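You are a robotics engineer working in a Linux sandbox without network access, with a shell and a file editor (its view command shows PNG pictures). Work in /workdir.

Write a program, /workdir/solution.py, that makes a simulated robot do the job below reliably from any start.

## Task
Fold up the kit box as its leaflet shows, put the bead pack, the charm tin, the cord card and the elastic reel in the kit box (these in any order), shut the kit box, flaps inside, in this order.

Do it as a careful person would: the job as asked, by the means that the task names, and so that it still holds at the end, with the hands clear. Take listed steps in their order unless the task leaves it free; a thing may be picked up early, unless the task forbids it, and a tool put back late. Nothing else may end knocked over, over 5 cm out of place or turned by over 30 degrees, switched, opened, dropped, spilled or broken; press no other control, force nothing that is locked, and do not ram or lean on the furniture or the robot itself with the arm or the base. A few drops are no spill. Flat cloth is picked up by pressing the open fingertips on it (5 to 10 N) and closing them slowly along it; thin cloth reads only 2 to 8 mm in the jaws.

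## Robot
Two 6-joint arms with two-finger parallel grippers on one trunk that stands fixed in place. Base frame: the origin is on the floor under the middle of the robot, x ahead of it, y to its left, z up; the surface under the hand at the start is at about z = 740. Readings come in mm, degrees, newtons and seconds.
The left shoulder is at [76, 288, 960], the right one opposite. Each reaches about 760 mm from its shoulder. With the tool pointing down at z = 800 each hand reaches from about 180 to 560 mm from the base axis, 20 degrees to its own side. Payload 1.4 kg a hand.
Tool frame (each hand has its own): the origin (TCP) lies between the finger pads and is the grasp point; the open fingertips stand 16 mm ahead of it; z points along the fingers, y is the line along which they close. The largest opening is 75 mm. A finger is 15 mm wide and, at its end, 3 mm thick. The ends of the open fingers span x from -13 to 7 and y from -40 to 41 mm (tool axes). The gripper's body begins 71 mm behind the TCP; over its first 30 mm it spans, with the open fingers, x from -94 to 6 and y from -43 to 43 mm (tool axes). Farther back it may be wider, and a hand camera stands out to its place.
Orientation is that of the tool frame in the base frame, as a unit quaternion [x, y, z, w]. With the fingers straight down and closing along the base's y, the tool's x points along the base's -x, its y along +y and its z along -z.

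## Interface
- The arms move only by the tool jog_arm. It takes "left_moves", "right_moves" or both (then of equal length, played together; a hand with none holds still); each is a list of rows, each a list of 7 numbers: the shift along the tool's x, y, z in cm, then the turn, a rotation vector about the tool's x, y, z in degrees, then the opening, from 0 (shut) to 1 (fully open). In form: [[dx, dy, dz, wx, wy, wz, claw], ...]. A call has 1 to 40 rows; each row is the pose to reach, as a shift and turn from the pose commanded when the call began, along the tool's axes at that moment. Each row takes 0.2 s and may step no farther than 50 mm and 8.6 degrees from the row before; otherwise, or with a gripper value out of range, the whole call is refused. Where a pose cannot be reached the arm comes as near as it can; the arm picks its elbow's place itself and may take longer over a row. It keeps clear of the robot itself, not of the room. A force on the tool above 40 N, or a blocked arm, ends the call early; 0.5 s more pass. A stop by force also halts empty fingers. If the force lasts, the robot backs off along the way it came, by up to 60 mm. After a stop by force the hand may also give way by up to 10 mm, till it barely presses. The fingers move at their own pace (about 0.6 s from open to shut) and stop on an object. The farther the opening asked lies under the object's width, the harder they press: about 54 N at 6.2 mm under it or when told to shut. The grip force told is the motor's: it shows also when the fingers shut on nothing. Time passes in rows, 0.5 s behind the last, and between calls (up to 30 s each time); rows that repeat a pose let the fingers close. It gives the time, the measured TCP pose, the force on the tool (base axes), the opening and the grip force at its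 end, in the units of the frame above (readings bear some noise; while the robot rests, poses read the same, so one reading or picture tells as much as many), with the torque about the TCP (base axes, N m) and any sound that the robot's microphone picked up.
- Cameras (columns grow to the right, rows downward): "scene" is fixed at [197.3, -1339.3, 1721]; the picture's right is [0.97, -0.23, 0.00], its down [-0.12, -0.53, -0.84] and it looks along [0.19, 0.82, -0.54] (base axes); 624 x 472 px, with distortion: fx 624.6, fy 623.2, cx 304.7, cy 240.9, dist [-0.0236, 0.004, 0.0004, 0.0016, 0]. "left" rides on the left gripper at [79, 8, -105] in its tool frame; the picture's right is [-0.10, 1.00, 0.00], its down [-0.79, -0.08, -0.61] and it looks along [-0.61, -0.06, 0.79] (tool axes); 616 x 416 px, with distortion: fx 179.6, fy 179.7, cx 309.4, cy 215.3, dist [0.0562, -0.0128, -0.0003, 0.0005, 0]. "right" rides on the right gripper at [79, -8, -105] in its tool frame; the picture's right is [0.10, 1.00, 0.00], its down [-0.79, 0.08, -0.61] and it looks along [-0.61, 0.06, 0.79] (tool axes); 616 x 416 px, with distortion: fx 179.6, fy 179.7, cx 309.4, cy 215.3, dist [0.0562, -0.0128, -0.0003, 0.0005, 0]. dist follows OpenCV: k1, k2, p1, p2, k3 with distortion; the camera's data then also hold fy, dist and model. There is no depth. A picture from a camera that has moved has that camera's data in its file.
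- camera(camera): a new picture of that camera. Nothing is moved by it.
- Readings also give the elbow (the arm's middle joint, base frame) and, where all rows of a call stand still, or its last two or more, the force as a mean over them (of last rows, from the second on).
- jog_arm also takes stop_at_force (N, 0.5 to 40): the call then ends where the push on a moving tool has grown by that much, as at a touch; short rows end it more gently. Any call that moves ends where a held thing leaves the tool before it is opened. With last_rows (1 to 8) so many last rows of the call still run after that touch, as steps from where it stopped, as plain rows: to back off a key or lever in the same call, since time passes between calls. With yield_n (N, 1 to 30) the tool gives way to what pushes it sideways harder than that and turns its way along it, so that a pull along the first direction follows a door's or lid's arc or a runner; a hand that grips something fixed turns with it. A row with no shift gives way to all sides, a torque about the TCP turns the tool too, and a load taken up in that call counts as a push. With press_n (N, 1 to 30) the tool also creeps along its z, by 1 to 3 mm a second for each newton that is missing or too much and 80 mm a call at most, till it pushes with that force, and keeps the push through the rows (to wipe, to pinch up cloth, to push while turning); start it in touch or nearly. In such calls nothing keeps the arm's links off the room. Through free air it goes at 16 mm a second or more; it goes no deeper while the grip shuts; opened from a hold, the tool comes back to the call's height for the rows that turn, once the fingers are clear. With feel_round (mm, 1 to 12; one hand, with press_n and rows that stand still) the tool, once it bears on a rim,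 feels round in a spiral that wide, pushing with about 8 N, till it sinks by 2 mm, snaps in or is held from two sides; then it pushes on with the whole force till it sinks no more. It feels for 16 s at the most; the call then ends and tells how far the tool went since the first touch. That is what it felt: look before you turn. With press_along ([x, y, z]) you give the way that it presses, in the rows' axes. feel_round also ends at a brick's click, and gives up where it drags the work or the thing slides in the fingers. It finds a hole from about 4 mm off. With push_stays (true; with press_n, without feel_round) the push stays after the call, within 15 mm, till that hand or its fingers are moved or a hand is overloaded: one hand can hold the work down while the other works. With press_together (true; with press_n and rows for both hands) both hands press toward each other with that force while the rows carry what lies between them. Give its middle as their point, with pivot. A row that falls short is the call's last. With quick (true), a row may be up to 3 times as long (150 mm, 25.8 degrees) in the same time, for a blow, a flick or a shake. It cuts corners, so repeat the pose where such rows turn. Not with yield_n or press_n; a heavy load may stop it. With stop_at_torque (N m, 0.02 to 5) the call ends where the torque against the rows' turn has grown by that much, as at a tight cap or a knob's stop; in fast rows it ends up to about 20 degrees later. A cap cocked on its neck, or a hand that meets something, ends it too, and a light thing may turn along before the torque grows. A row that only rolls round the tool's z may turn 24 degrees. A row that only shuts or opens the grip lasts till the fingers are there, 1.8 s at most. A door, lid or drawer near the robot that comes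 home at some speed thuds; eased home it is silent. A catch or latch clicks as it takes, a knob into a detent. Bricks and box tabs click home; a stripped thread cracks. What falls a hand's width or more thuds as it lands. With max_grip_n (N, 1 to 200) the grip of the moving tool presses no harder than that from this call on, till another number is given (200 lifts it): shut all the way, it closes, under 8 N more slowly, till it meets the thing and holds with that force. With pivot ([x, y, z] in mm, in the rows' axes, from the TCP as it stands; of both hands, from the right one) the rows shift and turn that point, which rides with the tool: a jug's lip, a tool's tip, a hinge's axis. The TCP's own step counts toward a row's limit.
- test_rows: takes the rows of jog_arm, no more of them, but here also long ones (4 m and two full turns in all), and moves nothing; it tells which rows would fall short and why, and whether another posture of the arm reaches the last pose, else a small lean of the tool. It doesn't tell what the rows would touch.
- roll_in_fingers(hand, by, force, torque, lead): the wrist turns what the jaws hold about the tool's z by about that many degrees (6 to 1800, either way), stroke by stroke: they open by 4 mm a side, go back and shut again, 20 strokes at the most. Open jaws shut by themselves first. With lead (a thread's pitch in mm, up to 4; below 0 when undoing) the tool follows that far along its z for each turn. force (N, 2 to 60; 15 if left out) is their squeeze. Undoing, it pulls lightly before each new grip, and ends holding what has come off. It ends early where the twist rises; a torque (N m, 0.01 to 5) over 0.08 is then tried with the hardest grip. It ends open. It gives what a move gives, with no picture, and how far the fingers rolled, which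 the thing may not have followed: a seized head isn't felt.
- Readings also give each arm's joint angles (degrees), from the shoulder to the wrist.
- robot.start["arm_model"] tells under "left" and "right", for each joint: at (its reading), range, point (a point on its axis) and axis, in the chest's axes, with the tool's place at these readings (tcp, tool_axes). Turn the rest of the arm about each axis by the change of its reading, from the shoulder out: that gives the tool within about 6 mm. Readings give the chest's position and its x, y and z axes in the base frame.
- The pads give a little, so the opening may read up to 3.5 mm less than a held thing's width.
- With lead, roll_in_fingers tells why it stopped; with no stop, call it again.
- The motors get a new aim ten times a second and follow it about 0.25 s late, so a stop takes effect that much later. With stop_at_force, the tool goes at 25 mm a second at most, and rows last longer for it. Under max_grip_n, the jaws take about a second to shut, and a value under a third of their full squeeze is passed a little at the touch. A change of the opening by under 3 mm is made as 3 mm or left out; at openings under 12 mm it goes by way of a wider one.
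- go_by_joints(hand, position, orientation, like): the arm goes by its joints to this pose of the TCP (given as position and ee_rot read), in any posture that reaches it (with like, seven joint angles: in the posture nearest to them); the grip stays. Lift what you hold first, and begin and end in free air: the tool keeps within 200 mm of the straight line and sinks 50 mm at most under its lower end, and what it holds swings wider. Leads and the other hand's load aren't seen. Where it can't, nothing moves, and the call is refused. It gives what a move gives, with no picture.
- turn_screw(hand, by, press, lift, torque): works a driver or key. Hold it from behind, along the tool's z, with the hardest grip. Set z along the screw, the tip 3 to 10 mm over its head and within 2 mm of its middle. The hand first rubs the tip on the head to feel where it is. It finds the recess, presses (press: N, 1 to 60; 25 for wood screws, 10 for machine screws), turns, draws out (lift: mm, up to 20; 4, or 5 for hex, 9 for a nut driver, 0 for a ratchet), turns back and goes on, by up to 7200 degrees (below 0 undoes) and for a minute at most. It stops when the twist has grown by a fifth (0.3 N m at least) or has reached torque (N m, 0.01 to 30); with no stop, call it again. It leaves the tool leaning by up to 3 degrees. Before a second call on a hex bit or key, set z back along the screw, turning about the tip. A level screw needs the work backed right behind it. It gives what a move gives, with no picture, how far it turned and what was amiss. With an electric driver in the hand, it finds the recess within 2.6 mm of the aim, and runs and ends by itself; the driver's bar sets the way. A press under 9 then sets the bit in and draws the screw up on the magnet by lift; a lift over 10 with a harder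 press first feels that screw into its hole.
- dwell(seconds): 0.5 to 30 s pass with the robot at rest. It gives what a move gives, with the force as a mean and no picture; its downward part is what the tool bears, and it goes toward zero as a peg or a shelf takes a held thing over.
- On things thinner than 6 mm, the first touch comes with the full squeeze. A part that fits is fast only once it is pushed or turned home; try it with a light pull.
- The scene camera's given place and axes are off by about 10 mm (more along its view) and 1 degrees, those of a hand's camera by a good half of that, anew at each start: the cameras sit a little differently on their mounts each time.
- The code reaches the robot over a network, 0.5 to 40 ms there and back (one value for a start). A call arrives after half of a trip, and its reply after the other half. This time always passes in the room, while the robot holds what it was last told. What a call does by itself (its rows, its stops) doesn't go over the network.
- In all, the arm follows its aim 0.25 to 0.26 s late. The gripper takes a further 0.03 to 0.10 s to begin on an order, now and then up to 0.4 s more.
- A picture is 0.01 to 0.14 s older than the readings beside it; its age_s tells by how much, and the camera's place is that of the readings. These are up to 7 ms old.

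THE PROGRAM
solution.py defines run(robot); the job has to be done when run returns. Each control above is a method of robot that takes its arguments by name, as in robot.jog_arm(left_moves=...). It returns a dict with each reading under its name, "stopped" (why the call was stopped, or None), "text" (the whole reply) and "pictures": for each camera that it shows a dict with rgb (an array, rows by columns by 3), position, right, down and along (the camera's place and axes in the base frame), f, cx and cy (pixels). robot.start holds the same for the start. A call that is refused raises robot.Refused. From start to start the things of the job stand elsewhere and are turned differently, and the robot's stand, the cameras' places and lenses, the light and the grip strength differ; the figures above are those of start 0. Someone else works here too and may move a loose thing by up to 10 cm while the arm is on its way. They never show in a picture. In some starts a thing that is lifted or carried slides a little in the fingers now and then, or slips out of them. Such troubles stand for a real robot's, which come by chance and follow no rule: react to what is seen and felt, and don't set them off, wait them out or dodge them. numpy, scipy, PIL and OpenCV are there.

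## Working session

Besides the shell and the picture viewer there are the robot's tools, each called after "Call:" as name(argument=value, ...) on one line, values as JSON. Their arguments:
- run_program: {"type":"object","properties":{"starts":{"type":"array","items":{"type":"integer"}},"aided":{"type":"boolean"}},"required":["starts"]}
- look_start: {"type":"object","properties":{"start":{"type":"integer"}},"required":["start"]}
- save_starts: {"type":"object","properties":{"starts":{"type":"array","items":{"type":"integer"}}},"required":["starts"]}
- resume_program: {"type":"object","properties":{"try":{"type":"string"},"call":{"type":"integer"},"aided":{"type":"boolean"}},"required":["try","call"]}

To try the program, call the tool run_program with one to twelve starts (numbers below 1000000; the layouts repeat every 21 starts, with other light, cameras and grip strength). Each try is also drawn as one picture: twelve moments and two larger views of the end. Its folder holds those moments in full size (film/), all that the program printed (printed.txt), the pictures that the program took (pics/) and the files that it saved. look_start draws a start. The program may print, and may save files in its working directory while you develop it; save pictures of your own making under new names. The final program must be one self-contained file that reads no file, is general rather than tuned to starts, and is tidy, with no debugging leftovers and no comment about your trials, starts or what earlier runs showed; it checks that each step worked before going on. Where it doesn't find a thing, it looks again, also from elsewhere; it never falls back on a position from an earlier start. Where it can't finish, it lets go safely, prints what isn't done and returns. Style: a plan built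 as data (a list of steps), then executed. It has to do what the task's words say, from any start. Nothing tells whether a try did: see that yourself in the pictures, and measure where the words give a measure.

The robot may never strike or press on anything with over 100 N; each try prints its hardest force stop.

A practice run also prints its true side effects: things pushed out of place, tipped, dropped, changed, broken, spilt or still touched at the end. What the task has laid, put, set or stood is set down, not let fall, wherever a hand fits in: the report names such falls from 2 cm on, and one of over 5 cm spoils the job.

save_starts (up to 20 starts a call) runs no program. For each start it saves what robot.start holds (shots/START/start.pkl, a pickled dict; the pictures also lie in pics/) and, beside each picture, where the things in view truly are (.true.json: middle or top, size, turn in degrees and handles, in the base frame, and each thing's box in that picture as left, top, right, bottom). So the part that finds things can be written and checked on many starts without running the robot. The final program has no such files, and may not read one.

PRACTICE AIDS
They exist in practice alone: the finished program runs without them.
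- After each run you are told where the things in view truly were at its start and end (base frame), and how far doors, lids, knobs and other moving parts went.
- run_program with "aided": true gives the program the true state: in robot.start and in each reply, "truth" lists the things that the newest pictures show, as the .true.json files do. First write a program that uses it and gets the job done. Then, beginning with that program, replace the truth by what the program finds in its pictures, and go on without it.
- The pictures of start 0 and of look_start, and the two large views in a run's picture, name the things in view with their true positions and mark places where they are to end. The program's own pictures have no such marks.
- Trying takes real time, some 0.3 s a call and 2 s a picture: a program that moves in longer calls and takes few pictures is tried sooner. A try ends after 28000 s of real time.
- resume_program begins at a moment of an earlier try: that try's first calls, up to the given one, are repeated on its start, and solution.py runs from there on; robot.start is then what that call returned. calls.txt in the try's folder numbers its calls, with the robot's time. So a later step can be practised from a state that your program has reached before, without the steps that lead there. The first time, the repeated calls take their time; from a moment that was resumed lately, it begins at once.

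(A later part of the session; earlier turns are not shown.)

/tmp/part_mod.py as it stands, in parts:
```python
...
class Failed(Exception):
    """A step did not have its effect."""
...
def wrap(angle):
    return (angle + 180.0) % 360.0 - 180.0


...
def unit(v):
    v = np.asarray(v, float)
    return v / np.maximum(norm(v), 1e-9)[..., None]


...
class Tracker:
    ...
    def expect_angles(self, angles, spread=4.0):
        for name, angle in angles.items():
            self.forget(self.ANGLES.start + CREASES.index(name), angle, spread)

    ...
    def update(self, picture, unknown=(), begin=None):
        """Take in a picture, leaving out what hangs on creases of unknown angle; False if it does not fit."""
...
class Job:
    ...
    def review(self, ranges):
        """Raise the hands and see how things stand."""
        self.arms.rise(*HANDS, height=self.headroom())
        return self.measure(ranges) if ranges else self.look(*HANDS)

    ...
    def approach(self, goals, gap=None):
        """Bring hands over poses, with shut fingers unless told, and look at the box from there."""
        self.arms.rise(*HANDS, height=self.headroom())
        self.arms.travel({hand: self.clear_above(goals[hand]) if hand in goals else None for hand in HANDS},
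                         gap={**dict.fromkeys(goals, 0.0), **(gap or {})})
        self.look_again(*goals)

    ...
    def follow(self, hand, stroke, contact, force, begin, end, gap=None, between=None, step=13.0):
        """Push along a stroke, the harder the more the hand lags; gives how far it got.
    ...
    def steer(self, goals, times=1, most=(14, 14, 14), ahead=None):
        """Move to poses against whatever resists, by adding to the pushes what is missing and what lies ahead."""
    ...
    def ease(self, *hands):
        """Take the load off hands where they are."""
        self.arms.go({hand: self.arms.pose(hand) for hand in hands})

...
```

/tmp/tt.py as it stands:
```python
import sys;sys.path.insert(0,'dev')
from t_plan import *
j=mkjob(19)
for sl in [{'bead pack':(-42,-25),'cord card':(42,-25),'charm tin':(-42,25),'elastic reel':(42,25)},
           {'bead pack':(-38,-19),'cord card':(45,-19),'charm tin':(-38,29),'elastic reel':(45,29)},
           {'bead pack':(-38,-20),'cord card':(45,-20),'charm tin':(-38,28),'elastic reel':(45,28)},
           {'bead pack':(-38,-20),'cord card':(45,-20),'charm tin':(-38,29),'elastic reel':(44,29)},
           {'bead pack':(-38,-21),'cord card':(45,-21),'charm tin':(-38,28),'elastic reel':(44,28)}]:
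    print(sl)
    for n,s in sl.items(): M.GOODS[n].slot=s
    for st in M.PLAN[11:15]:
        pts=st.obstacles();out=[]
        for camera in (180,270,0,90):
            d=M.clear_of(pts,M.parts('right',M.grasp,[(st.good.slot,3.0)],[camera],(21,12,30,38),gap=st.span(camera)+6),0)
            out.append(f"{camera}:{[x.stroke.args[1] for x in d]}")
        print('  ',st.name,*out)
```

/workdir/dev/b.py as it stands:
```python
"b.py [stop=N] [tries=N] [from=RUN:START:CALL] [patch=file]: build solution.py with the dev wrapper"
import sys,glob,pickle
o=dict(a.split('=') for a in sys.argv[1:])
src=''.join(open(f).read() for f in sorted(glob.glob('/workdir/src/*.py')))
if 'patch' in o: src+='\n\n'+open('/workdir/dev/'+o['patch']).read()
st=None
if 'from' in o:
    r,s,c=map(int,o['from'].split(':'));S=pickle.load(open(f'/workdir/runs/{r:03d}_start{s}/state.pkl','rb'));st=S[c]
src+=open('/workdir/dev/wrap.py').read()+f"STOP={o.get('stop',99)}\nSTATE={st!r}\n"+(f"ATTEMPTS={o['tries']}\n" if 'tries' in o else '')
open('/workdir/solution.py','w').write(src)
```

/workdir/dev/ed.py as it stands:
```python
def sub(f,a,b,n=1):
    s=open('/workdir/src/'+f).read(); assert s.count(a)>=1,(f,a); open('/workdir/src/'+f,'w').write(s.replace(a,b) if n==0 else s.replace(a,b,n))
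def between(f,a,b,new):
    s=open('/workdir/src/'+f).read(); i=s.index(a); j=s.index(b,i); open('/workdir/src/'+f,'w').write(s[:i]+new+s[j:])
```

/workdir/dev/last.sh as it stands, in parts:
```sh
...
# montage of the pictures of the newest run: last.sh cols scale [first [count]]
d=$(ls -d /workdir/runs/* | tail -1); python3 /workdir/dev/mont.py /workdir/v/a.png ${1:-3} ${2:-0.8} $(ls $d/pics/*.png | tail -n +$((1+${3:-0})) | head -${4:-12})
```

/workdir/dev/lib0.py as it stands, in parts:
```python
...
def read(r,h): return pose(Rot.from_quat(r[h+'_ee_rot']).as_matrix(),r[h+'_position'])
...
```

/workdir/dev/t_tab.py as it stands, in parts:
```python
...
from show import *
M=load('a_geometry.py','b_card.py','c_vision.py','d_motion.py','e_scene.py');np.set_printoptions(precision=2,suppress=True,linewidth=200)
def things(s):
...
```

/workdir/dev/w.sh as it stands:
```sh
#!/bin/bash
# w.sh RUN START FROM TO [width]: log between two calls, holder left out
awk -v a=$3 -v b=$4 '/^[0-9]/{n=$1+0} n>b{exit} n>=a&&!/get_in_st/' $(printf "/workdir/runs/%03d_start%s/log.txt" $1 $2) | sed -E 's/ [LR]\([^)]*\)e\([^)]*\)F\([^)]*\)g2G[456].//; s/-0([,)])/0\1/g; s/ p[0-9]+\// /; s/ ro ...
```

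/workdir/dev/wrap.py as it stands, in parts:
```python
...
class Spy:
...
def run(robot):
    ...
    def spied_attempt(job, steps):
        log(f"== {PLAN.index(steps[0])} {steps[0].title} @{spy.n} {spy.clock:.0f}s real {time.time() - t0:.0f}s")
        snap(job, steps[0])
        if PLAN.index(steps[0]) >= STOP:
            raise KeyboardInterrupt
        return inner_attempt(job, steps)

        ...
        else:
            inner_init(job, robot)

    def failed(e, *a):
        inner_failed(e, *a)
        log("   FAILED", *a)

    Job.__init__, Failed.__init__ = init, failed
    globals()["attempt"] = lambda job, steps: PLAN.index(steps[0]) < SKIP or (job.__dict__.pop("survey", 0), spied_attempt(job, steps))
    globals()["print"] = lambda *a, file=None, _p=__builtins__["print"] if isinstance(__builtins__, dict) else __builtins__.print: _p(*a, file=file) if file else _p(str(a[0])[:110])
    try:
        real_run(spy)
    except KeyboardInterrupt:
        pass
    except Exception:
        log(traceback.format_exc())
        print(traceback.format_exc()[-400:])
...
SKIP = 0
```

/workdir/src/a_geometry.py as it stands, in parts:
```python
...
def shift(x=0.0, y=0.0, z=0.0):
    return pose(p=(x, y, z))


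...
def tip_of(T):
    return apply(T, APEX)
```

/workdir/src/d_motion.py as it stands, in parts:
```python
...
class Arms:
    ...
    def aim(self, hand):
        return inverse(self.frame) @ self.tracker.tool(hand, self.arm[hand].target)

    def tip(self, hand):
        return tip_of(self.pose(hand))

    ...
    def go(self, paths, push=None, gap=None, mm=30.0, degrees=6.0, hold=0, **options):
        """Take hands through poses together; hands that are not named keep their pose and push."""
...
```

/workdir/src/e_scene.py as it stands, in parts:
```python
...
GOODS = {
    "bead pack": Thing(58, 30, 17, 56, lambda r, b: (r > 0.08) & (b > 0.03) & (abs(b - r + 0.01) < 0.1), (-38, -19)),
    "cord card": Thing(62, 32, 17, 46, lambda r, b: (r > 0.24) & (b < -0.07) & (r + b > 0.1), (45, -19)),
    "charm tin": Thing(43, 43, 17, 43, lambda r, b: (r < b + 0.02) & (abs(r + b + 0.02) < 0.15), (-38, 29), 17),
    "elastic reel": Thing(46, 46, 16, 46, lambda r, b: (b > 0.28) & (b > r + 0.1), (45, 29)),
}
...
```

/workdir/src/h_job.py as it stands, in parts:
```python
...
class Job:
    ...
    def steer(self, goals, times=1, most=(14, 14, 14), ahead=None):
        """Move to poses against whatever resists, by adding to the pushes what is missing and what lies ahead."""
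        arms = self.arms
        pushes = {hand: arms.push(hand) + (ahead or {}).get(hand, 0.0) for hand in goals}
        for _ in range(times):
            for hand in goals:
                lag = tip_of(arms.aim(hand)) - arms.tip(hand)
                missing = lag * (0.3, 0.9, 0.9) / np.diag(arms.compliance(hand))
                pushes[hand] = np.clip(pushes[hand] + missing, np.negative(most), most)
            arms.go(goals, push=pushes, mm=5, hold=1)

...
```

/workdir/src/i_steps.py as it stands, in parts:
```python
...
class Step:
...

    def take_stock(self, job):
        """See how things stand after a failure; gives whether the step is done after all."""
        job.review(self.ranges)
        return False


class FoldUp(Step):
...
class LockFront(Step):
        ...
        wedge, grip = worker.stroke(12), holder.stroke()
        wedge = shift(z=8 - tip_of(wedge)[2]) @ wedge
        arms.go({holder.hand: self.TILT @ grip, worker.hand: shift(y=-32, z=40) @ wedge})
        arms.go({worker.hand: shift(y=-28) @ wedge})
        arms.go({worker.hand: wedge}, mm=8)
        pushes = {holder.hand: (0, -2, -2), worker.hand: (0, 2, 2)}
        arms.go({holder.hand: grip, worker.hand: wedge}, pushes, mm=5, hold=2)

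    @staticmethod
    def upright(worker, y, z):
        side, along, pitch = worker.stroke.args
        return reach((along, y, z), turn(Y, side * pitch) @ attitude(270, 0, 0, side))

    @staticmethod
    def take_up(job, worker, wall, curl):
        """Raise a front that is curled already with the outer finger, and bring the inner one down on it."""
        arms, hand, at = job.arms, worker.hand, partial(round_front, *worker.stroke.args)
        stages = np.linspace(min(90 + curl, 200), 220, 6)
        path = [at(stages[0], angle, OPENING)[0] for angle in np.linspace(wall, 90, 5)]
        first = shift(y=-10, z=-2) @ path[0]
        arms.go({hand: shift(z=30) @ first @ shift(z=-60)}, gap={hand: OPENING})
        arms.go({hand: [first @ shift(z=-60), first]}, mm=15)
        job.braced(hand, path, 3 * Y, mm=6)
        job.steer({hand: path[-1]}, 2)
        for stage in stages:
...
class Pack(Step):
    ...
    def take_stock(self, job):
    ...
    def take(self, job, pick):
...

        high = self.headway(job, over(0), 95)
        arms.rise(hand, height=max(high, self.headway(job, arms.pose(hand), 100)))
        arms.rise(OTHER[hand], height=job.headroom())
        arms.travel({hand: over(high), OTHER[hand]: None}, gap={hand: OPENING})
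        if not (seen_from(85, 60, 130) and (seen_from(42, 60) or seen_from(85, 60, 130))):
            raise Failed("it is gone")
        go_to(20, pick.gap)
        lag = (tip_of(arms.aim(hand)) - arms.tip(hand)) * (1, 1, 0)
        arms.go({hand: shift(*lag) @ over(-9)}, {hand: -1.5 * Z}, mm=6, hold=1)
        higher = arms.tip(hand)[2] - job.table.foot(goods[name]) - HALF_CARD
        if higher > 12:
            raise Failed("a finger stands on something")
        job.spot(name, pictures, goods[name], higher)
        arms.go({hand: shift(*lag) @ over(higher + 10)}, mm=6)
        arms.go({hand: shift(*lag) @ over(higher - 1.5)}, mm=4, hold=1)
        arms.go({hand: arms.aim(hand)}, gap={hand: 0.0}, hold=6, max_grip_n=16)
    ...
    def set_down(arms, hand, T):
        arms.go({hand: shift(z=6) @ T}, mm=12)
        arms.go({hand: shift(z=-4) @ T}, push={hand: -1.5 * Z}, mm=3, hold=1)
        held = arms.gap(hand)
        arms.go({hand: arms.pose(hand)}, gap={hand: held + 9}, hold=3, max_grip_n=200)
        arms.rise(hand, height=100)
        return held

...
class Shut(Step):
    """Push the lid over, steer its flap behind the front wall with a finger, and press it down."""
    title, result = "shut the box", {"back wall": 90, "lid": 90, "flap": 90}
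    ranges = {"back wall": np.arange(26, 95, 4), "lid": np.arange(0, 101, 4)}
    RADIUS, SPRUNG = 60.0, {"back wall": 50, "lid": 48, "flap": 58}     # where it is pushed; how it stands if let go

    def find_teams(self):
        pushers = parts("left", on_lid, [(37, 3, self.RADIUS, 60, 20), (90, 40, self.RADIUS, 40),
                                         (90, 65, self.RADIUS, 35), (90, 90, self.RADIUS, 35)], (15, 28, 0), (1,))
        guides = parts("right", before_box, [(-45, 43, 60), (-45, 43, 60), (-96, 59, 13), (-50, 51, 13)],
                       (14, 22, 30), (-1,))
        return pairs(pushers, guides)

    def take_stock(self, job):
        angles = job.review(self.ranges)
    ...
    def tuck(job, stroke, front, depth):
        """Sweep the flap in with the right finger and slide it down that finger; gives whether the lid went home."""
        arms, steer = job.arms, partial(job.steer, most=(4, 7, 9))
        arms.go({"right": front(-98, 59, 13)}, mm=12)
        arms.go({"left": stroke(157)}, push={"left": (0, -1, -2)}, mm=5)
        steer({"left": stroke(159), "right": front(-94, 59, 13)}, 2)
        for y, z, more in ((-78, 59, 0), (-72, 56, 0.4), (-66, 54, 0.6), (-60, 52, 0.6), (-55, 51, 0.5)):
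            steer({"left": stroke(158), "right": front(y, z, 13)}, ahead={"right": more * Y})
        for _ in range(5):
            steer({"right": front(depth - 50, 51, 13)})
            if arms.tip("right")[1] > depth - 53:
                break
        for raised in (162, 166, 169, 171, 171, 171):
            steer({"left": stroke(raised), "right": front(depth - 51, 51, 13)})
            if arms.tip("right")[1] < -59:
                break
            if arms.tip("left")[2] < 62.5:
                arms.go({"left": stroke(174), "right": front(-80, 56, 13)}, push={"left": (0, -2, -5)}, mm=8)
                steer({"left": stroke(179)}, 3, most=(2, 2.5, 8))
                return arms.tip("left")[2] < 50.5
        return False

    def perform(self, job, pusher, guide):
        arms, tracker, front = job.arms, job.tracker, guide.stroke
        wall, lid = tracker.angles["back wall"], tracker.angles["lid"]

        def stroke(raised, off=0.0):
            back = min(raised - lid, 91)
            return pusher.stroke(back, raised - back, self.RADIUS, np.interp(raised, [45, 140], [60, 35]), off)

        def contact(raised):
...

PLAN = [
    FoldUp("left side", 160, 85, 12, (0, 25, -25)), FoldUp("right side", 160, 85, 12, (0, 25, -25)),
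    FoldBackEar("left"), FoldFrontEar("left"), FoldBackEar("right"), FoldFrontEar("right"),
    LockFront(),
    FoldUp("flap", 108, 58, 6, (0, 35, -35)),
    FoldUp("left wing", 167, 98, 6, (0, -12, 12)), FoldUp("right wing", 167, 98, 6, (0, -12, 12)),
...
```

```bash
cd /workdir && cat > /tmp/e.py <<'EOF'
import sys; sys.path.insert(0,'/workdir/dev')
from ed import *
sub('e_scene.py','(-38, -19)),','(-40, -22)),')
sub('e_scene.py','(45, -19)),','(44, -22)),')
sub('e_scene.py','(-38, 29), 17),','(-40, 26), 17),')
sub('e_scene.py','(45, 29)),','(44, 26)),')
sub('i_steps.py','''        arms.go({hand: shift(z=-4) @ T}, push={hand: -1.5 * Z}, mm=3, hold=1)
''','''        arms.go({hand: shift(*np.clip(1.5 * arms.lag(hand), -6, 6)[:2], -4) @ T}, {hand: -1.5 * Z}, mm=3, hold=1)
''')
sub('i_steps.py','lag = (tip_of(arms.aim(hand)) - arms.tip(hand)) * (1, 1, 0)','lag = arms.lag(hand) * (1, 1, 0)')
sub('h_job.py','''                lag = tip_of(arms.aim(hand)) - arms.tip(hand)
                missing = lag * (0.3, 0.9, 0.9)''','''                missing = arms.lag(hand) * (0.3, 0.9, 0.9)''')
EOF
python3 /tmp/e.py; grep -n "def shift" -A3 src/a_geometry.py; cat src/d_motion.py
```

```text
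72:def shift(x=0.0, y=0.0, z=0.0):
73-    return pose(p=(x, y, z))
74-
75-
# ---------------------------------------------------------------- moving the soft arms

FRICTION = np.array([0.22, 0.8, 0.55, 0.45, 0.5, 0.35])     # how far each joint trails its command
STIFFNESS = np.array([80.0, 80.0, 80.0, 10.0, 10.0, 10.0])  # N m per radian
FLEX = np.array([0.14, 0.11, 0.11, 0.02, 0.03, 0.03])       # the links give so much more, unseen by the readings
MOST_LEAD = (105.0, 13.3)                                   # mm, degrees; farther off its command, an arm is blocked
JAW_STEP = 3.5                                              # the least by which the opening can be changed
USABLE = np.maximum(LIMITS + (1, -1), [[-180]] * 2 + [[FOREARM_BEND + 18]] + [[-180]] * 3).T
PARKS = grid((0, -20, -40, -60), [8], [101], [62], [90], [0])   # joint angles ever farther out of the other arm's way


def give(hand, q, push):
    """How far the motors give under the push of the tip, and how far that moves the tip and turns the tool."""
    R, origin, centres, axes = arm_chain(hand, q)
    levers = np.cross(axes, (origin + R @ APEX)[..., None, :] - centres)
    radians = (levers @ push[..., None])[..., 0] / 1000 / STIFFNESS
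    moved, turned = ((radians[..., None] * rates).sum(-2) for rates in (levers, axes))
    return np.degrees(radians), moved, np.degrees(turned)


def strain(hand, q, push):
    """A push as a share of the most that the arm can exert."""
    return np.maximum(*(norm(lead) / most for lead, most in zip(give(hand, q, push)[1:], MOST_LEAD)))


@dataclass
class Arm:
    sent: np.ndarray        # the pose that the robot was last told
    target: np.ndarray      # the joint readings that are wanted
    gap: float
    sliding: np.ndarray = field(default_factory=lambda: np.zeros(6))    # which way each joint last went
    push: np.ndarray = field(default_factory=lambda: np.zeros(3))       # the force that the tip exerts
    lead: np.ndarray = field(default_factory=lambda: np.zeros(6))       # how far the motors give under it
    most: float = np.inf    # the push that has proved bearable in this posture
    overloads: int = 0


class Arms:
    """Moves both tools to true poses, given in a working frame, and lets their tips push."""

    def __init__(self, robot, tracker):
        self.robot, self.tracker, self.reply = robot, tracker, robot.start
        self.frame, self.heard = np.eye(4), ""
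        poses = {hand: read_tool(self.reply, hand) for hand in HANDS}
        self.arm = {hand: Arm(T, joints_for(hand, T), OPENING) for hand, T in poses.items()}

    def joints(self, hand):
        """The joint readings, less what the links give under the load."""
        arm, read = self.arm[hand], joints_for(hand, read_tool(self.reply, hand))
        return read - FLEX * (arm.target + (1 + FLEX) * arm.lead - read)

    def gap(self, hand):
        return self.reply[f"{hand}_finger_gap"]

    def laden(self, hand):
        """Whether the fingers are told to shut and something thicker than card keeps them open."""
        return self.arm[hand].gap == 0 and self.gap(hand) > 20

    def pose(self, hand):
        return inverse(self.frame) @ self.tracker.tool(hand, self.joints(hand))

    def aim(self, hand):
        return inverse(self.frame) @ self.tracker.tool(hand, self.arm[hand].target)

    def tip(self, hand):
        return tip_of(self.pose(hand))

    def push(self, hand):
        return self.frame[:3, :3].T @ self.arm[hand].push

    def compliance(self, hand):
        """How far the tip moves per newton along each axis."""
        axes = self.frame[:3, :3]
        return give(hand, self.arm[hand].target, axes.T)[1] @ axes

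    def joints_near(self, hand, poses):
        """The joint readings for poses in the base frame; where a joint is at its end, the attitude gives way."""
        def miss(q, T):
            got = self.tracker.tool(hand, q)
            return np.r_[tip_of(got) - tip_of(T), 0.4 * rotation_vector(T[:3, :3].T @ got[:3, :3])]

        exact = self.tracker.joints(hand, np.array(poses))
        route = np.clip(exact, *USABLE)
        for k in np.flatnonzero((route != exact).any(1)):
            fit = optimize.least_squares(miss, route[k], bounds=USABLE, args=(poses[k],), ftol=1e-3)
            if norm(fit.fun[:3]) > 6:
                raise Failed(f"the {hand} hand cannot reach")
            route[k] = fit.x
        return route

    def go(self, paths, push=None, gap=None, mm=30.0, degrees=6.0, hold=0, **options):
        """Take hands through poses together; hands that are not named keep their pose and push."""
        paths = {h: list(path) if isinstance(path, list) else [path] for h, path in paths.items()}
        count = max(map(len, paths.values()))
        paths = {h: [self.aim(h)] + path + path[-1:] * (count - len(path)) for h, path in paths.items()}
        rows = {h: [] for h in paths}
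        for k in range(count):
            n = max(steps_between(path[k], path[k + 1], mm, degrees) for path in paths.values())
            for h, path in paths.items():
                rows[h] += [self.frame @ blend(path[k], path[k + 1], (i + 1) / n) for i in range(n)]
        self.run({h: self.joints_near(h, poses) for h, poses in rows.items()}, push, gap, hold, **options)

    def run(self, routes, push=None, gap=None, hold=0, gradually=False, **options):
        """Follow rows of joint angles, leading each joint by its friction and by the load it is to bear."""
        commands = {}
        for hand, route in routes.items():
            arm, commands[hand] = self.arm[hand], []
            wanted = self.frame[:3, :3] @ (push or {}).get(hand, np.zeros(3))
            before, arm.gap = arm.gap, float(np.clip((gap or {}).get(hand, arm.gap), 0, OPENING))
            for i, q in enumerate(list(route) + [route[-1]] * hold):
                arm.push = wanted if i or len(route) + hold == 1 else (arm.push + wanted) / 2
                arm.push = arm.push / max(strain(hand, q, arm.push), norm(arm.push) / arm.most, 1.0)
                lead = give(hand, q, arm.push)[0]
                arm.sliding = np.clip(arm.sliding + 4 * (q - arm.target) + (lead - arm.lead), -1, 1)
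                arm.target, arm.lead = q, lead
                command = q + arm.sliding * FRICTION + (1 + FLEX) * lead
                command[2] = max(command[2], FOREARM_BEND + 4)
                to_go = gradually * max(1 - (i + 1) / len(route), 0) * (before - arm.gap)
                commands[hand].append((tool_at(hand, np.clip(command, *(LIMITS + (0.5, -0.5)).T)),
                                       arm.gap + JAW_STEP * int(to_go / JAW_STEP)))
        self.send([dict(zip(commands, row)) for row in zip(*commands.values())], options)

    def send(self, todo, options):
        """Jog through commanded poses and openings, in calls and steps of the size that the robot takes."""
        def jog(hand, T, gap):
            D = inverse(self.arm[hand].sent) @ T
            return [*map(float, D[:3, 3] / 10), *map(float, rotation_vector(D[:3, :3])), gap / OPENING]

        while todo:
            rows, last = [], {h: self.arm[h].sent for h in todo[0]}
            for row in todo:
                n = max(steps_between(last[h], T, 48, 8.4) for h, (T, _) in row.items())
                rows += [{h: (blend(last[h], T, (i + 1) / n), gap) for h, (T, gap) in row.items()} for i in range(n)]
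                last = {h: T for h, (T, _) in row.items()}
            batch, todo = rows[:40], rows[40:]
            moves = {f"{hand}_moves": [jog(hand, *row[hand]) for row in batch] for hand in last}
            try:
                self.reply = self.robot.jog_arm(**moves, **options)
            except self.robot.Refused as refusal:
                self.halt(refusal)
            text, stopped = self.reply["text"], self.reply["stopped"]
            self.heard += "".join(line for line in text.splitlines() if line.startswith("heard"))
            if stopped and "row" in stopped and ("left the tool" in stopped or self.overloaded(stopped)):
                done = int(stopped.split("row ")[1].split()[0])
                resting = {h: (arm.sent, arm.gap) for h, arm in self.arm.items()}
                todo = [{**resting, **row} for row in batch[min(done, len(batch) - 1):] + todo]
                if hand := self.overloaded(stopped):
                    todo = self.push_less(hand, todo)
                self.get_in_step()
            elif stopped or "out of reach" in text:
                self.halt(stopped or "a pose was out of reach")
            else:
                for hand, (T, _) in batch[-1].items():
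                    self.arm[hand].sent = T

    def overloaded(self, stopped):
        """The hand, if any, that was stopped by its own push on the card and may go on more gently."""
        return next((hand for hand, arm in self.arm.items() if f"({hand} hand)" in stopped and norm(arm.push) > 4
                     and arm.overloads < 2 and "left the tool" not in stopped and "other arm" not in stopped), None)

    def push_less(self, hand, rows):
        """Commanded rows with a fifth less of a hand's push."""
        arm = self.arm[hand]
        rows = [{**row, hand: (tool_at(hand, joints_for(hand, row[hand][0]) - 0.2 * arm.lead), row[hand][1])}
                for row in rows]
        arm.push, arm.lead = 0.8 * arm.push, 0.8 * arm.lead
        arm.most, arm.overloads = norm(arm.push), arm.overloads + 1
        return rows

    def halt(self, reason):
        self.get_in_step()
        self.arm = {hand: Arm(arm.sent, joints_for(hand, arm.sent), arm.gap if self.laden(hand) else self.gap(hand))
                    for hand, arm in self.arm.items()}
        raise Failed(reason)

    def get_in_step(self):
        """After a stop the robot's command is known only roughly; a move by the joints sets it anew."""
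        for hand in HANDS:
            self.arm[hand].sent = read_tool(self.reply, hand)
            try:
                self.reply = self.robot.go_by_joints(
                    hand=hand, position=list(self.reply[f"{hand}_position"]),
                    orientation=list(self.reply[f"{hand}_ee_rot"]), like=list(self.reply[f"{hand}_joint angles"]))
            except self.robot.Refused as refusal:
                print(f"the {hand} arm is out of step: {refusal}")

    def rise(self, *hands, height=110.0, gap=None):
        """Lift hands straight up from where they are till their tips are that high over the table."""
        paths = {}
        for hand in hands:
            T = self.pose(hand)
            lift = TABLE + height - apply(self.frame, tip_of(T))[2]
            if lift > 1:
                self.arm[hand].target = self.joints(hand)
                paths[hand] = shift(z=lift) @ T
        if paths:
            self.go(paths, gap=gap)

    def swing(self, stops):
        """Poses through stops in joint angles, along which no tip sinks under its way's ends."""
        rows = {h: [] for h in stops}
        for k in range(len(next(iter(stops.values()))) - 1):
            n = max(int((abs(q[k + 1] - q[k]) / [5, 5, 6, 7, 7, 8]).max()) + 1 for q in stops.values())
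            for hand, q in stops.items():
                low = min(tip_of(self.tracker.tool(hand, end))[2] for end in q[k:k + 2])
                for share in np.arange(1, n + 1) / n:
                    T = self.tracker.tool(hand, q[k] + share * (q[k + 1] - q[k]))
                    rows[hand].append(shift(z=max(0.0, low - tip_of(T)[2])) @ T)
        return rows

    def travel(self, goals, gap=None):
        """Swing raised hands to far poses (None parks one), round each other if need be."""
        ends = {h: self.joints_near(h, [self.frame @ T])[0] for h, T in goals.items() if T is not None}
        aside, ways = dict.fromkeys(HANDS, PARKS[0]), []
        for hand in goals.keys() - ends.keys():
            room = arms_apart(links(hand, PARKS), links(OTHER[hand], ends[OTHER[hand]]))
            ends[hand] = aside[hand] = PARKS[np.minimum(room, 90).argmax()]
        for detour in ((), *[(h,) for h in goals], tuple(goals)):
            stops = {}
            for hand, end in ends.items():
                now = self.arm[hand].target
                via = [np.r_[aside[hand][:5], q[5]] for q in (now, end)] if hand in detour else [now, now]
                stops[hand] = [now, *via[:2 * bool(detour)], end]
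            poses = self.swing(stops)
            routes = {hand: self.joints_near(hand, poses[hand]) for hand in poses}
            ways.append((self.clearance(routes), routes))
            if ways[-1][0] > 25:
                break
        for hand in goals:
            self.arm[hand].most, self.arm[hand].overloads = np.inf, 0
        self.run(max(ways, key=lambda way: way[0])[1], gap=gap, hold=1)

    def clearance(self, routes):
        """How near the arms come to each other along routes of joint angles."""
        left, right = np.broadcast_arrays(*(routes.get(hand, self.arm[hand].target) for hand in HANDS))
        hands = [hands_apart(self.tracker.tool("left", a), self.tracker.tool("right", b)) for a, b in zip(left, right)]
        return min(*hands, 10 + arms_apart(links("left", left), links("right", right)).min())

    def wait(self, seconds):
        self.reply = self.robot.dwell(seconds=seconds)

    def picture(self, hand):
        lens = self.robot.camera(camera=hand)["pictures"][hand]
        flex = joints_for(hand, read_tool(self.reply, hand)) - self.joints(hand)
        return Picture(hand, lens, joints_for(hand, read_camera(lens) @ inverse(self.tracker.mounts[hand])) - flex,
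                       self.gap(hand))
```

```bash
cd /workdir && cat > /tmp/e.py <<'EOF'
import sys; sys.path.insert(0,'/workdir/dev')
from ed import *
sub('d_motion.py','''    def push(self, hand):
''','''    def lag(self, hand):
        """The way from the tip to where it should be."""
        return tip_of(self.aim(hand)) - self.tip(hand)

    def push(self, hand):
''')
between('i_steps.py','''    def take_stock(self, job):
        angles = job.review(self.ranges)
        return angles["back wall"]''','''        """Sweep the flap in''','''    @staticmethod
    def press(job, stroke, aside):
        """Press the lid down, while the other hand steps aside; gives whether the lid is felt to lie on the walls."""
        job.arms.go({"left": stroke(174), **aside}, push={"left": (0, -2, -5)}, mm=8)
        job.steer({"left": stroke(179)}, 3, most=(2, 2.5, 8))
        return job.arms.tip("left")[2] < 50.5

    def tuck(self, job, stroke, front, depth):
''')
between('i_steps.py','''                arms.go({"left": stroke(174), "right": front(-80''','''        return False

    def perform(self, job, pusher''','''                return self.press(job, stroke, {"right": front(-80, 56, 13)})
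''')
between('i_steps.py','    def perform(self, job, pusher, guide):','PLAN = [','''    def push_over(self, job, stroke, front, begin):
        """Push the lid till its wings are in, while the right finger holds the front wall down."""
        def contact(raised):
            return tip_of(stroke(raised)), unit(tip_of(stroke(raised + 4)) - tip_of(stroke(raised - 4)))

        arms, behind = job.arms, stroke(begin, 14)
        job.approach({"left": shift(y=85) @ behind, "right": front(-45, 43, 60)})
        arms.go({"left": shift(y=70, z=25) @ behind, "right": front(-45, 52, 60)})
        arms.go({"right": front(-45, 43, 60)}, push={"right": (0, 1, -12)}, mm=5, hold=2)
        arms.go({"left": behind}, mm=15)
        job.tracker.expect_angles(self.SPRUNG)
        if job.follow("left", stroke, contact, lambda raised: 2.0, begin, 153, step=15) < 145:
            raise Failed("the wings do not go in")
        arms.go({"left": stroke(154), "right": front(-45, 48, 60)}, push={"left": (0, -1.2, -2.5)})
        job.steer({"left": stroke(154), "right": front(-47, 54, 60)}, 2)
        arms.go({"right": [front(-75, 60, 60), front(-100, 64, 45)]}, mm=12, push={"right": arms.push("right")})

    def perform(self, job, pusher, guide):
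        tracker = job.tracker
        begin = tracker.angles["back wall"] + tracker.angles["lid"]
        lid = tracker.angles["lid"] * (begin < self.DOWN)

        def stroke(raised, off=0.0):
            back = min(raised - lid, 91)
            return pusher.stroke(back, raised - back, self.RADIUS, np.interp(raised, [45, 140], [60, 35]), off)

        if begin < self.DOWN:
            self.push_over(job, stroke, guide.stroke, begin)
            if not any(self.tuck(job, stroke, guide.stroke, depth) for depth in (0, 2, 4)):
                raise Failed("the flap does not go in")
        else:
            job.approach({"left": stroke(174)})
            job.arms.go({"left": stroke(160)})
            if not self.press(job, stroke, {}):
                raise Failed("the lid does not go all the way down")
        job.ease("left")
        tracker.expect_angles(self.result)
        try:
            angles = job.review(self.ranges)
            if angles["back wall"] + angles["lid"] < self.DOWN:
                raise Failed("the lid stands open")
        except Failed:
            tracker.expect_angles(self.SPRUNG)
            raise


''')
sub('i_steps.py','''how it stands if let go
''','''how it stands if let go
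    DOWN = 174                                                          # the two creases' bend when it looks shut
''')
EOF
python3 /tmp/e.py && python3 - <<'EOF'
s=open('/workdir/dev/wrap.py').read()
a='''lambda job, steps: PLAN.index(steps[0]) < SKIP or (job.__dict__.pop("survey", 0), spied_attempt(job, steps))'''
assert a in s
s=s.replace(a,'''lambda job, steps: [] if PLAN.index(steps[0]) < SKIP else (job.__dict__.pop("survey", 0), globals().update(SKIP=0), spied_attempt(job, steps))[2]''')
open('/workdir/dev/wrap.py','w').write(s)
EOF
sed -n '/^class Shut/,/^PLAN/p' src/i_steps.py; python3 dev/lint.py; sed -i 's/^for sl in .*/for sl in [{}]:/; /^           {/d' /tmp/tt.py; python3 /tmp/tt.py
```

```text
class Shut(Step):
    """Push the lid over, steer its flap behind the front wall with a finger, and press it down."""
    title, result = "shut the box", {"back wall": 90, "lid": 90, "flap": 90}
    ranges = {"back wall": np.arange(26, 95, 4), "lid": np.arange(0, 101, 4)}
    RADIUS, SPRUNG = 60.0, {"back wall": 50, "lid": 48, "flap": 58}     # where it is pushed; how it stands if let go
    DOWN = 174                                                          # the two creases' bend when it looks shut

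    def find_teams(self):
        pushers = parts("left", on_lid, [(37, 3, self.RADIUS, 60, 20), (90, 40, self.RADIUS, 40),
                                         (90, 65, self.RADIUS, 35), (90, 90, self.RADIUS, 35)], (15, 28, 0), (1,))
        guides = parts("right", before_box, [(-45, 43, 60), (-45, 43, 60), (-96, 59, 13), (-50, 51, 13)],
                       (14, 22, 30), (-1,))
        return pairs(pushers, guides)

    @staticmethod
    def press(job, stroke, aside):
        """Press the lid down, while the other hand steps aside; gives whether the lid is felt to lie on the walls."""
        job.arms.go({"left": stroke(174), **aside}, push={"left": (0, -2, -5)}, mm=8)
        job.steer({"left": stroke(179)}, 3, most=(2, 2.5, 8))
        return job.arms.tip("left")[2] < 50.5

    def tuck(self, job, stroke, front, depth):
        """Sweep the flap in with the right finger and slide it down that finger; gives whether the lid went home."""
        arms, steer = job.arms, partial(job.steer, most=(4, 7, 9))
        arms.go({"right": front(-98, 59, 13)}, mm=12)
        arms.go({"left": stroke(157)}, push={"left": (0, -1, -2)}, mm=5)
        steer({"left": stroke(159), "right": front(-94, 59, 13)}, 2)
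        for y, z, more in ((-78, 59, 0), (-72, 56, 0.4), (-66, 54, 0.6), (-60, 52, 0.6), (-55, 51, 0.5)):
            steer({"left": stroke(158), "right": front(y, z, 13)}, ahead={"right": more * Y})
        for _ in range(5):
            steer({"right": front(depth - 50, 51, 13)})
            if arms.tip("right")[1] > depth - 53:
                break
        for raised in (162, 166, 169, 171, 171, 171):
            steer({"left": stroke(raised), "right": front(depth - 51, 51, 13)})
            if arms.tip("right")[1] < -59:
                break
            if arms.tip("left")[2] < 62.5:
                return self.press(job, stroke, {"right": front(-80, 56, 13)})
        return False

    def push_over(self, job, stroke, front, begin):
        """Push the lid till its wings are in, while the right finger holds the front wall down."""
        def contact(raised):
            return tip_of(stroke(raised)), unit(tip_of(stroke(raised + 4)) - tip_of(stroke(raised - 4)))

        arms, behind = job.arms, stroke(begin, 14)
        job.approach({"left": shift(y=85) @ behind, "right": front(-45, 43, 60)})
        arms.go({"left": shift(y=70, z=25) @ behind, "right": front(-45, 52, 60)})
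        arms.go({"right": front(-45, 43, 60)}, push={"right": (0, 1, -12)}, mm=5, hold=2)
        arms.go({"left": behind}, mm=15)
        job.tracker.expect_angles(self.SPRUNG)
        if job.follow("left", stroke, contact, lambda raised: 2.0, begin, 153, step=15) < 145:
            raise Failed("the wings do not go in")
        arms.go({"left": stroke(154), "right": front(-45, 48, 60)}, push={"left": (0, -1.2, -2.5)})
        job.steer({"left": stroke(154), "right": front(-47, 54, 60)}, 2)
        arms.go({"right": [front(-75, 60, 60), front(-100, 64, 45)]}, mm=12, push={"right": arms.push("right")})

    def perform(self, job, pusher, guide):
        tracker = job.tracker
        begin = tracker.angles["back wall"] + tracker.angles["lid"]
        lid = tracker.angles["lid"] * (begin < self.DOWN)

        def stroke(raised, off=0.0):
            back = min(raised - lid, 91)
            return pusher.stroke(back, raised - back, self.RADIUS, np.interp(raised, [45, 140], [60, 35]), off)

        if begin < self.DOWN:
            self.push_over(job, stroke, guide.stroke, begin)
            if not any(self.tuck(job, stroke, guide.stroke, depth) for depth in (0, 2, 4)):
                raise Failed("the flap does not go in")
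        else:
            job.approach({"left": stroke(174)})
            job.arms.go({"left": stroke(160)})
            if not self.press(job, stroke, {}):
                raise Failed("the lid does not go all the way down")
        job.ease("left")
        tracker.expect_angles(self.result)
        try:
            angles = job.review(self.ranges)
            if angles["back wall"] + angles["lid"] < self.DOWN:
                raise Failed("the lid stands open")
        except Failed:
            tracker.expect_angles(self.SPRUNG)
            raise


PLAN = [
unused in teams job
undefined set()
blank-line oddities [] 2311 lines
{}
   bead pack 180:[21, 12, 30, 38] 270:[21, 12, 30] 0:[21, 12, 30] 90:[21, 12, 30]
   cord card 180:[21, 12, 30] 270:[21, 12, 30] 0:[21, 12, 30, 38] 90:[21, 12, 30]
   charm tin 180:[21, 12] 270:[21, 12, 30, 38] 0:[21, 12, 30] 90:[21, 12]
   elastic reel 180:[21, 12, 30] 270:[21, 12, 30, 38] 0:[] 90:[21, 12]
```

```bash
cd /workdir && cat > dev/p7.py <<'EOF'
_on_side = on_side
def on_side(hand, camera, along, pitch, out=0.0):
    return _on_side(hand, camera, 28 if along == 23 else along, pitch, out)
EOF
python3 dev/b.py from=84:190:247 patch=p7.py
```

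```text
(no output)
```

Call:
resume_program(try="084_start190", call=247, aided=true)

```text
start 190: the program ran to its end; ended at 882 s after 313 calls; force stops 0; side effects: none; picture: runs/085_start190/film.png
truly, at the start (base frame, mm): kit box middle [422.0, 62.0, 741.0], turned -123.0 degrees; bead pack middle [338.0, -139.0, 754.0], turned -127.0 degrees; kit box inside top [423.0, 61.0, 743.0], turned -123.0 degrees; charm tin middle [393.0, -182.0, 754.0], turned -127.0 degrees; cord card middle [453.0, -227.0, 754.0], turned -127.0 degrees; elastic reel middle [512.0, -273.0, 754.0], turned -127.0 degrees; kit box wall top middle [329.0, 122.0, 741.0], turned to -0.0 degrees (shut 90.0, open 0.0); kit box front wall middle [350.0, 108.0, 741.0], turned to -0.0 degrees (shut 90.0, open 0.0); kit box inner wall middle [308.0, 135.0, 741.0], turned to 0.0 degrees (shut 90.0, open 0.0); kit box right front ear middle [284.0, 10.0, 741.0], turned to -0.0 degrees (shut 90.0, open 0.0); beige goods board middle [425.0, -206.0, 743.0], turned -127.0 degrees; kit box right side middle [358.0, -37.0, 741.0], turned to 0.0 degrees (shut 90.0, open 0.0); kit box left front ear middle [412.0, 209.0, 741.0], turned to -0.0 degrees (shut 90.0, open 0.0); kit box left side middle [486.0, 161.0, 741.0], turned to 0.0 degrees (shut 90.0, open 0.0); kit box back wall middle [494.0, 16.0, 741.0], turned to -0.0 degrees (shut 90.0, open 0.0); kit box right back ear middle [430.0, -83.0, 741.0], turned to 0.0 degrees (shut 90.0, open 0.0)
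truly, at the end (base frame, mm): kit box middle [457.0, 41.0, 741.0], turned -18.0 degrees; kit box inside top [457.0, 42.0, 743.0], turned -18.0 degrees; kit box lid middle [459.0, 48.0, 783.0], turned to 93.9 degrees (shut 90.0, open 0.0); kit box wall top middle [438.0, -17.0, 785.0], turned to 84.0 degrees (shut 90.0, open 0.0); kit box front wall middle [437.0, -20.0, 763.0], turned to 89.3 degrees (shut 90.0, open 0.0); kit box inner wall middle [440.0, -14.0, 764.0], turned to 95.0 degrees (shut 90.0, open 0.0); kit box lid flap middle [441.0, -9.0, 765.0], turned to 85.6 degrees (shut 90.0, open 0.0); kit box back wall middle [477.0, 103.0, 763.0], turned to 87.1 degrees (shut 90.0, open 0.0); kit box left lid wing middle [372.0, 73.0, 767.0], turned to 94.2 degrees (shut 90.0, open 0.0); kit box left front ear middle [372.0, 4.0, 763.0], turned to 89.5 degrees (shut 90.0, open 0.0); kit box left back ear middle [407.0, 121.0, 763.0], turned to 89.3 degrees (shut 90.0, open 0.0); kit box left side middle [365.0, 70.0, 763.0], turned to 89.5 degrees (shut 90.0, open 0.0); kit box right side middle [549.0, 11.0, 763.0], turned to 89.5 degrees (shut 90.0, open 0.0); beige goods board middle [425.0, -206.0, 743.0], turned -127.0 degrees; box leaflet middle [785.0, 105.0, 873.0], turned -84.0 degrees
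truly, parts that move: kit box wall top turns from 90 (shut) to 0 (open) degrees: -0 at the start, -0 to 97.6 on the way, 84 at the end; kit box front wall turns from 90 (shut) to 0 (open) degrees: -0 at the start, -0 to 91.4 on the way, 89.3 at the end; kit box inner wall turns from 90 (shut) to 0 (open) degrees: 0 at the start, 0 to 110.3 on the way, 95 at the end; kit box right front ear turns from 90 (shut) to 0 (open) degrees: -0 at the start, -22.8 to 165.2 on the way, 89.5 at the end; kit box right side turns from 90 (shut) to 0 (open) degrees: 0 at the start, 0 to 144.1 on the way, 89.5 at the end; kit box left front ear turns from 90 (shut) to 0 (open) degrees: -0 at the start, -11.1 to 165.7 on the way, 89.5 at the end; kit box left side turns from 90 (shut) to 0 (open) degrees: 0 at the start, 0 to 139.7 on the way, 89.5 at the end; kit box back wall turns from 90 (shut) to 0 (open) degrees: -0 at the start, -0.2 to 90.6 on the way, 87.1 at the end
```

```bash
cd /workdir; grep -E "^==|team@|FAILED|scanned|rbe=|set_down" runs/085_start190/log.txt | cut -c1-170; cat runs/085_start190/printed.txt | head
```

```text
== 6 raise and lock the front wall @247 409s real 0s
   team@247 [('r', [-1, -15, 25]), ('l', ['right', 90, 23, 42])] margin 8
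252 pinch/grip L(92,30,14)e(-4,2,-5)g2G52 RS=89 rbe=84 box(-4,-1,1;0;t1)
273 roll/follow L(96,28,12)e(-4,2,-7)F(0,3,-11)g2G52 R(-19,-60,14)e(-2,-7,-2)F(0,-6,-5)g25G2 iw=59 lfe=91 rbe=82 box(1,-6,-1;1;t0)
   scanned lbe=88(88) rbe=82(82)
== 7 fold up the flap @288 458s real 164s
   team@288 [('l', ['flap', 0, 7, 1])] margin 9
   scanned flap=24(25)
   scanned flap=57(57)
== 8 fold up the left wing @317 496s real 252s
   team@317 [('l', ['left wing', -12, 14, -1])] margin 8
   scanned lw=18(23)
   scanned lw=33(36)
   scanned lw=96(94)
== 9 fold up the right wing @359 563s real 404s
   team@369 [('l', ['right wing', 0, 7, 1])] margin 9
   scanned rw=24(27)
   scanned rw=99(98)
== 10 raise the lid @397 634s real 565s
   team@407 [('l', [-35, 36, 1]), ('r', [[35, 8], 270, 32, 6, -1])] margin 10
420 p2021/follow L(-36,176,129)e(-1,1,0)F(0,-1,1)g2G52 R(32,9,5)e(-3,1,4)F(0,0,-10) bw=34 rbe=84
421 p2021/follow L(-36,141,153)e(-1,1,0)F(0,-1,1)g2G52 R(32,9,5)e(-3,1,4)F(0,1,-10) bw=49 rbe=86 flap=53
422 p2021/follow L(-36,100,169)e(-1,0,0)F(0,-2,1)g2G52 R(32,9,5)e(-3,1,4)F(0,1,-10) bw=65 rbe=87 flap=48
   scanned bw=32(38) lid=8(0)
== 11 put the bead pack in the box @430 700s real 727s
   team@430 [('r', [180, 21])] margin 11
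445 p2168/set_down R(-47,-23,12)e(-2,-1,-1)g29G14
446 p2168/set_down R(-42,-18,9)e(0,2,6)F(0,0,-2)g29G13
447 p2168/set_down R(-41,-18,10)e(0,1,1)g39 MOVED  pack(74,177)
448 set_down/rise R(-41,-20,98)e(0,-3,-2)g39
== 12 put the cord card in the box @448 727s real 774s
   team@448 [('r', [180, 21])] margin 11
469 p2168/set_down R(37,-20,13)e(-2,2,1)g31G13
470 p2168/set_down R(41,-20,11)e(0,5,8)F(0,0,-2)g31G14
471 p2168/set_down R(40,-20,11)e(-1,0,0)g41 MOVED  card(38,235)
472 set_down/rise R(41,-21,100)e(1,0,-0)g41
== 13 put the charm tin in the box @472 763s real 845s
   team@472 [('r', [180, 21])] margin 11
487 p2168/set_down R(-46,23,13)e(-1,-3,1)g42G15
488 p2168/set_down R(-46,26,6)e(-3,-5,4)F(0,0,-2)g42G15
489 p2168/set_down R(-48,24,7)e(-2,-2,0)g51 bw=35 lbe=84 MOVED  pack(-1,-6) MOVED m tin(61,242)
490 set_down/rise R(-49,21,96)e(-1,-3,-4)g51
== 14 put the elastic reel in the box @490 790s real 897s
   team@490 [('r', [270, 30])] margin 10
506 p2168/set_down R(43,21,11)e(-1,-1,-2)g45G15
507 p2168/set_down R(44,23,4)e(-1,-1,1)F(0,0,-2)g45G15
508 p2168/set_down R(45,24,5)e(1,1,1)g54 MOVED  reel(-2,329)
509 set_down/rise R(45,23,96)e(0,-1,-4)g54
== 15 shut the box @509 818s real 946s
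   team@509 [('l', [15, 1]), ('r', [14, -1])] margin 11
548 tuck/press L(-3,3,45)e(-3,-1,-7)F(0,-2,-5) R(-3,-82,54)e(-3,-2,-2) rbe=91 lid=92 flap=88
   scanned bw=90(87) lid=88(94)
556 <module>/let_go L(-7,5,105)e(-2,0,0) R(-1,-86,104)e(2,-2,1) rbe=89
== end @560 882s real 1104s {'wt': 84.0, 'fw': 89.3, 'iw': 95.0, 'rfe': 89.5, 'RS': 89.0, 'lfe': 89.5, 'LS': 89.5, 'bw': 87.1, 'rbe': 89.3, 'rw': 97.8, 'lbe': 89.3, 'lid'
```

```bash
cd /workdir && bash dev/w.sh 85 190 430 490 170
```

```text
431 take/travel L(-174,216,197)e(-1,-2,1)g40 R(-68,-212,106)e(0,0,1)g75
432 seen_from/go_to R(-69,-213,95)e(-1,-1,0)g75
   spot bead pack 333,-143,51 s0.81 true 334,-140,-127
434 seen_from/go_to R(-67,-216,51)e(-2,-1,-1)g75
   spot bead pack 333,-142,54 s0.77 true 334,-140,-127
436 take/go_to R(-68,-215,28)e(-3,-1,-1)g54
437 take R(-69,-217,8)e(-6,-4,7)F(0,0,-2)g54
   spot bead pack 333,-142,54 s0.77 true 334,-140,-127
438 take R(-63,-212,21)e(0,1,1)g54
439 take R(-64,-212,7)e(-1,0,-1)g54
440 take R(-64,-212,7)e(-2,1,-1)g29G14
441 p2162 R(-66,-214,65)e(-1,0,0)g29G13
442 travel L(-174,216,198)e(-1,-1,1)g40 R(-47,-21,64)e(-2,1,-1)g29G14
   look@443 ok n1 fit205,244 place(455,41,-17) off(2,-1,0;-0.1)
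444 p2167 R(-47,-22,54)e(-2,0,-1)g29G14
445 set_down R(-47,-23,12)e(-2,-1,-1)g29G14
446 set_down R(-42,-18,9)e(0,2,6)F(0,0,-2)g29G13
447 set_down R(-41,-18,10)e(0,1,1)g39 MOVED  pack(74,177)
448 set_down/rise R(-41,-20,98)e(0,-3,-2)g39
== 12 put the cord card in the box @448 727s real 774s
   team@448 [('r', [180, 21])] margin 11
449 take/rise R(-40,-20,102)e(1,1,2)g39
450 take/travel L(-172,215,198)e(0,-1,2)g40 R(70,-264,104)e(-1,-3,-1)g75
451 seen_from/go_to R(71,-263,93)e(0,-2,-1)g75
   spot cord card 447,-231,53 s0.71 true 448,-226,-127
453 seen_from/go_to R(69,-269,51)e(-2,-3,-1)g75
   spot cord card 448,-231,53 s0.63 true 448,-226,-127
455 take/go_to R(72,-268,28)e(-1,-2,-1)g56
456 take R(68,-268,6)e(-5,-3,6)F(0,0,-2)g55
   spot cord card 448,-230,53 s0.65 true 448,-226,-127
457 take R(74,-264,19)e(1,0,1)g56
458 take R(71,-264,6)e(-2,-1,-1)g56
459 take R(70,-264,6)e(-3,0,-1)g32G14
460 p2162 R(70,-266,65)e(-2,-1,0)g32G14
461 travel L(-171,216,199)e(0,-1,2)g40 R(38,-20,64)e(-1,2,-1)g31G14
   look@462 BAD n1 fit44,89 place(455,41,-17) 
   look@462 BAD n1 fit8,79 place(455,41,-17) 
   look@462 BAD n1 fit43,90 place(455,41,-17) 
463 view/rise R(40,-22,190)e(1,-1,-3)g31G14
464 view/travel L(-129,159,241)e(-1,0,-2)g75 R(-30,-231,245)e(-2,-2,2)g31G14
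   look@466 ok n2 fit83,103 place(453,40,-18) off(1,1,0;0.6)
467 look/travel L(-173,216,199)e(0,0,2)g40 R(42,-18,192)e(2,2,0)g31G14
468 p2167 R(39,-21,55)e(0,1,-1)g31G14
469 set_down R(37,-20,13)e(-2,2,1)g31G13
470 set_down R(41,-20,11)e(0,5,8)F(0,0,-2)g31G14
471 set_down R(40,-20,11)e(-1,0,0)g41 MOVED  card(38,235)
472 set_down/rise R(41,-21,100)e(1,0,0)g41
== 13 put the charm tin in the box @472 763s real 845s
   team@472 [('r', [180, 21])] margin 11
473 take/travel L(-173,216,197)e(-2,0,1)g40 R(3,-234,105)e(1,1,1)g75
474 seen_from/go_to R(1,-235,94)e(-1,-1,0)g75
   spot charm tin 385,-184,0 s0.95 true 384,-181,-128
476 seen_from/go_to R(-3,-237,51)e(-2,-1,-1)g75 MOVED m tin(-25,18)
   spot charm tin 360,-166,0 s0.96 true 359,-163,-128
478 take/go_to R(-30,-227,29)e(1,-1,0)g67
479 take R(-37,-230,9)e(-6,-6,8)F(0,0,-2)g66
   spot charm tin 359,-166,0 s0.96 true 359,-163,-128
480 take R(-29,-225,23)e(2,0,2)g67
481 take R(-32,-227,8)e(0,-2,-1)g67
482 take R(-32,-226,8)e(0,-1,-1)g42G15
483 p2162 R(-31,-228,65)e(0,-2,0)g42G14
484 travel L(-221,305,196)e(-4,0,0)g40 R(-46,26,66)e(-1,0,0)g42G15
   look@485 ok n1 fit243,263 place(454,40,-17) off(-1,-1,0;-0.9)
486 p2167 R(-47,26,57)e(-2,0,2)g42G16
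487 set_down R(-46,23,13)e(-1,-3,1)g42G15
488 set_down R(-46,26,6)e(-3,-5,4)F(0,0,-2)g42G15
489 set_down R(-48,24,7)e(-2,-2,0)g51 bw=35 lbe=84 MOVED  pack(-1,-6) MOVED m tin(61,242)
490 set_down/rise R(-49,21,96)e(-1,-3,-4)g51
== 14 put the elastic reel in the box @490 790s real 897s
   team@490 [('r', [270, 30])] margin 10
```

```bash
cd /workdir && python3 dev/placed.py 85; python3 dev/inbox.py 85 190 && echo ok
```

```text
pack r180 1 mean [-46. -17.] sd [0. 0.] min [-46. -17.] max [-46. -17.]
card r180 1 mean [ 40. -20.] sd [0. 0.] min [ 40. -20.] max [ 40. -20.]
tin r180 1 mean [-43.  28.] sd [0. 0.] min [-43.  28.] max [-43.  28.]
reel r270 1 mean [45. 30.] sd [0. 0.] min [45. 30.] max [45. 30.]
ok
```

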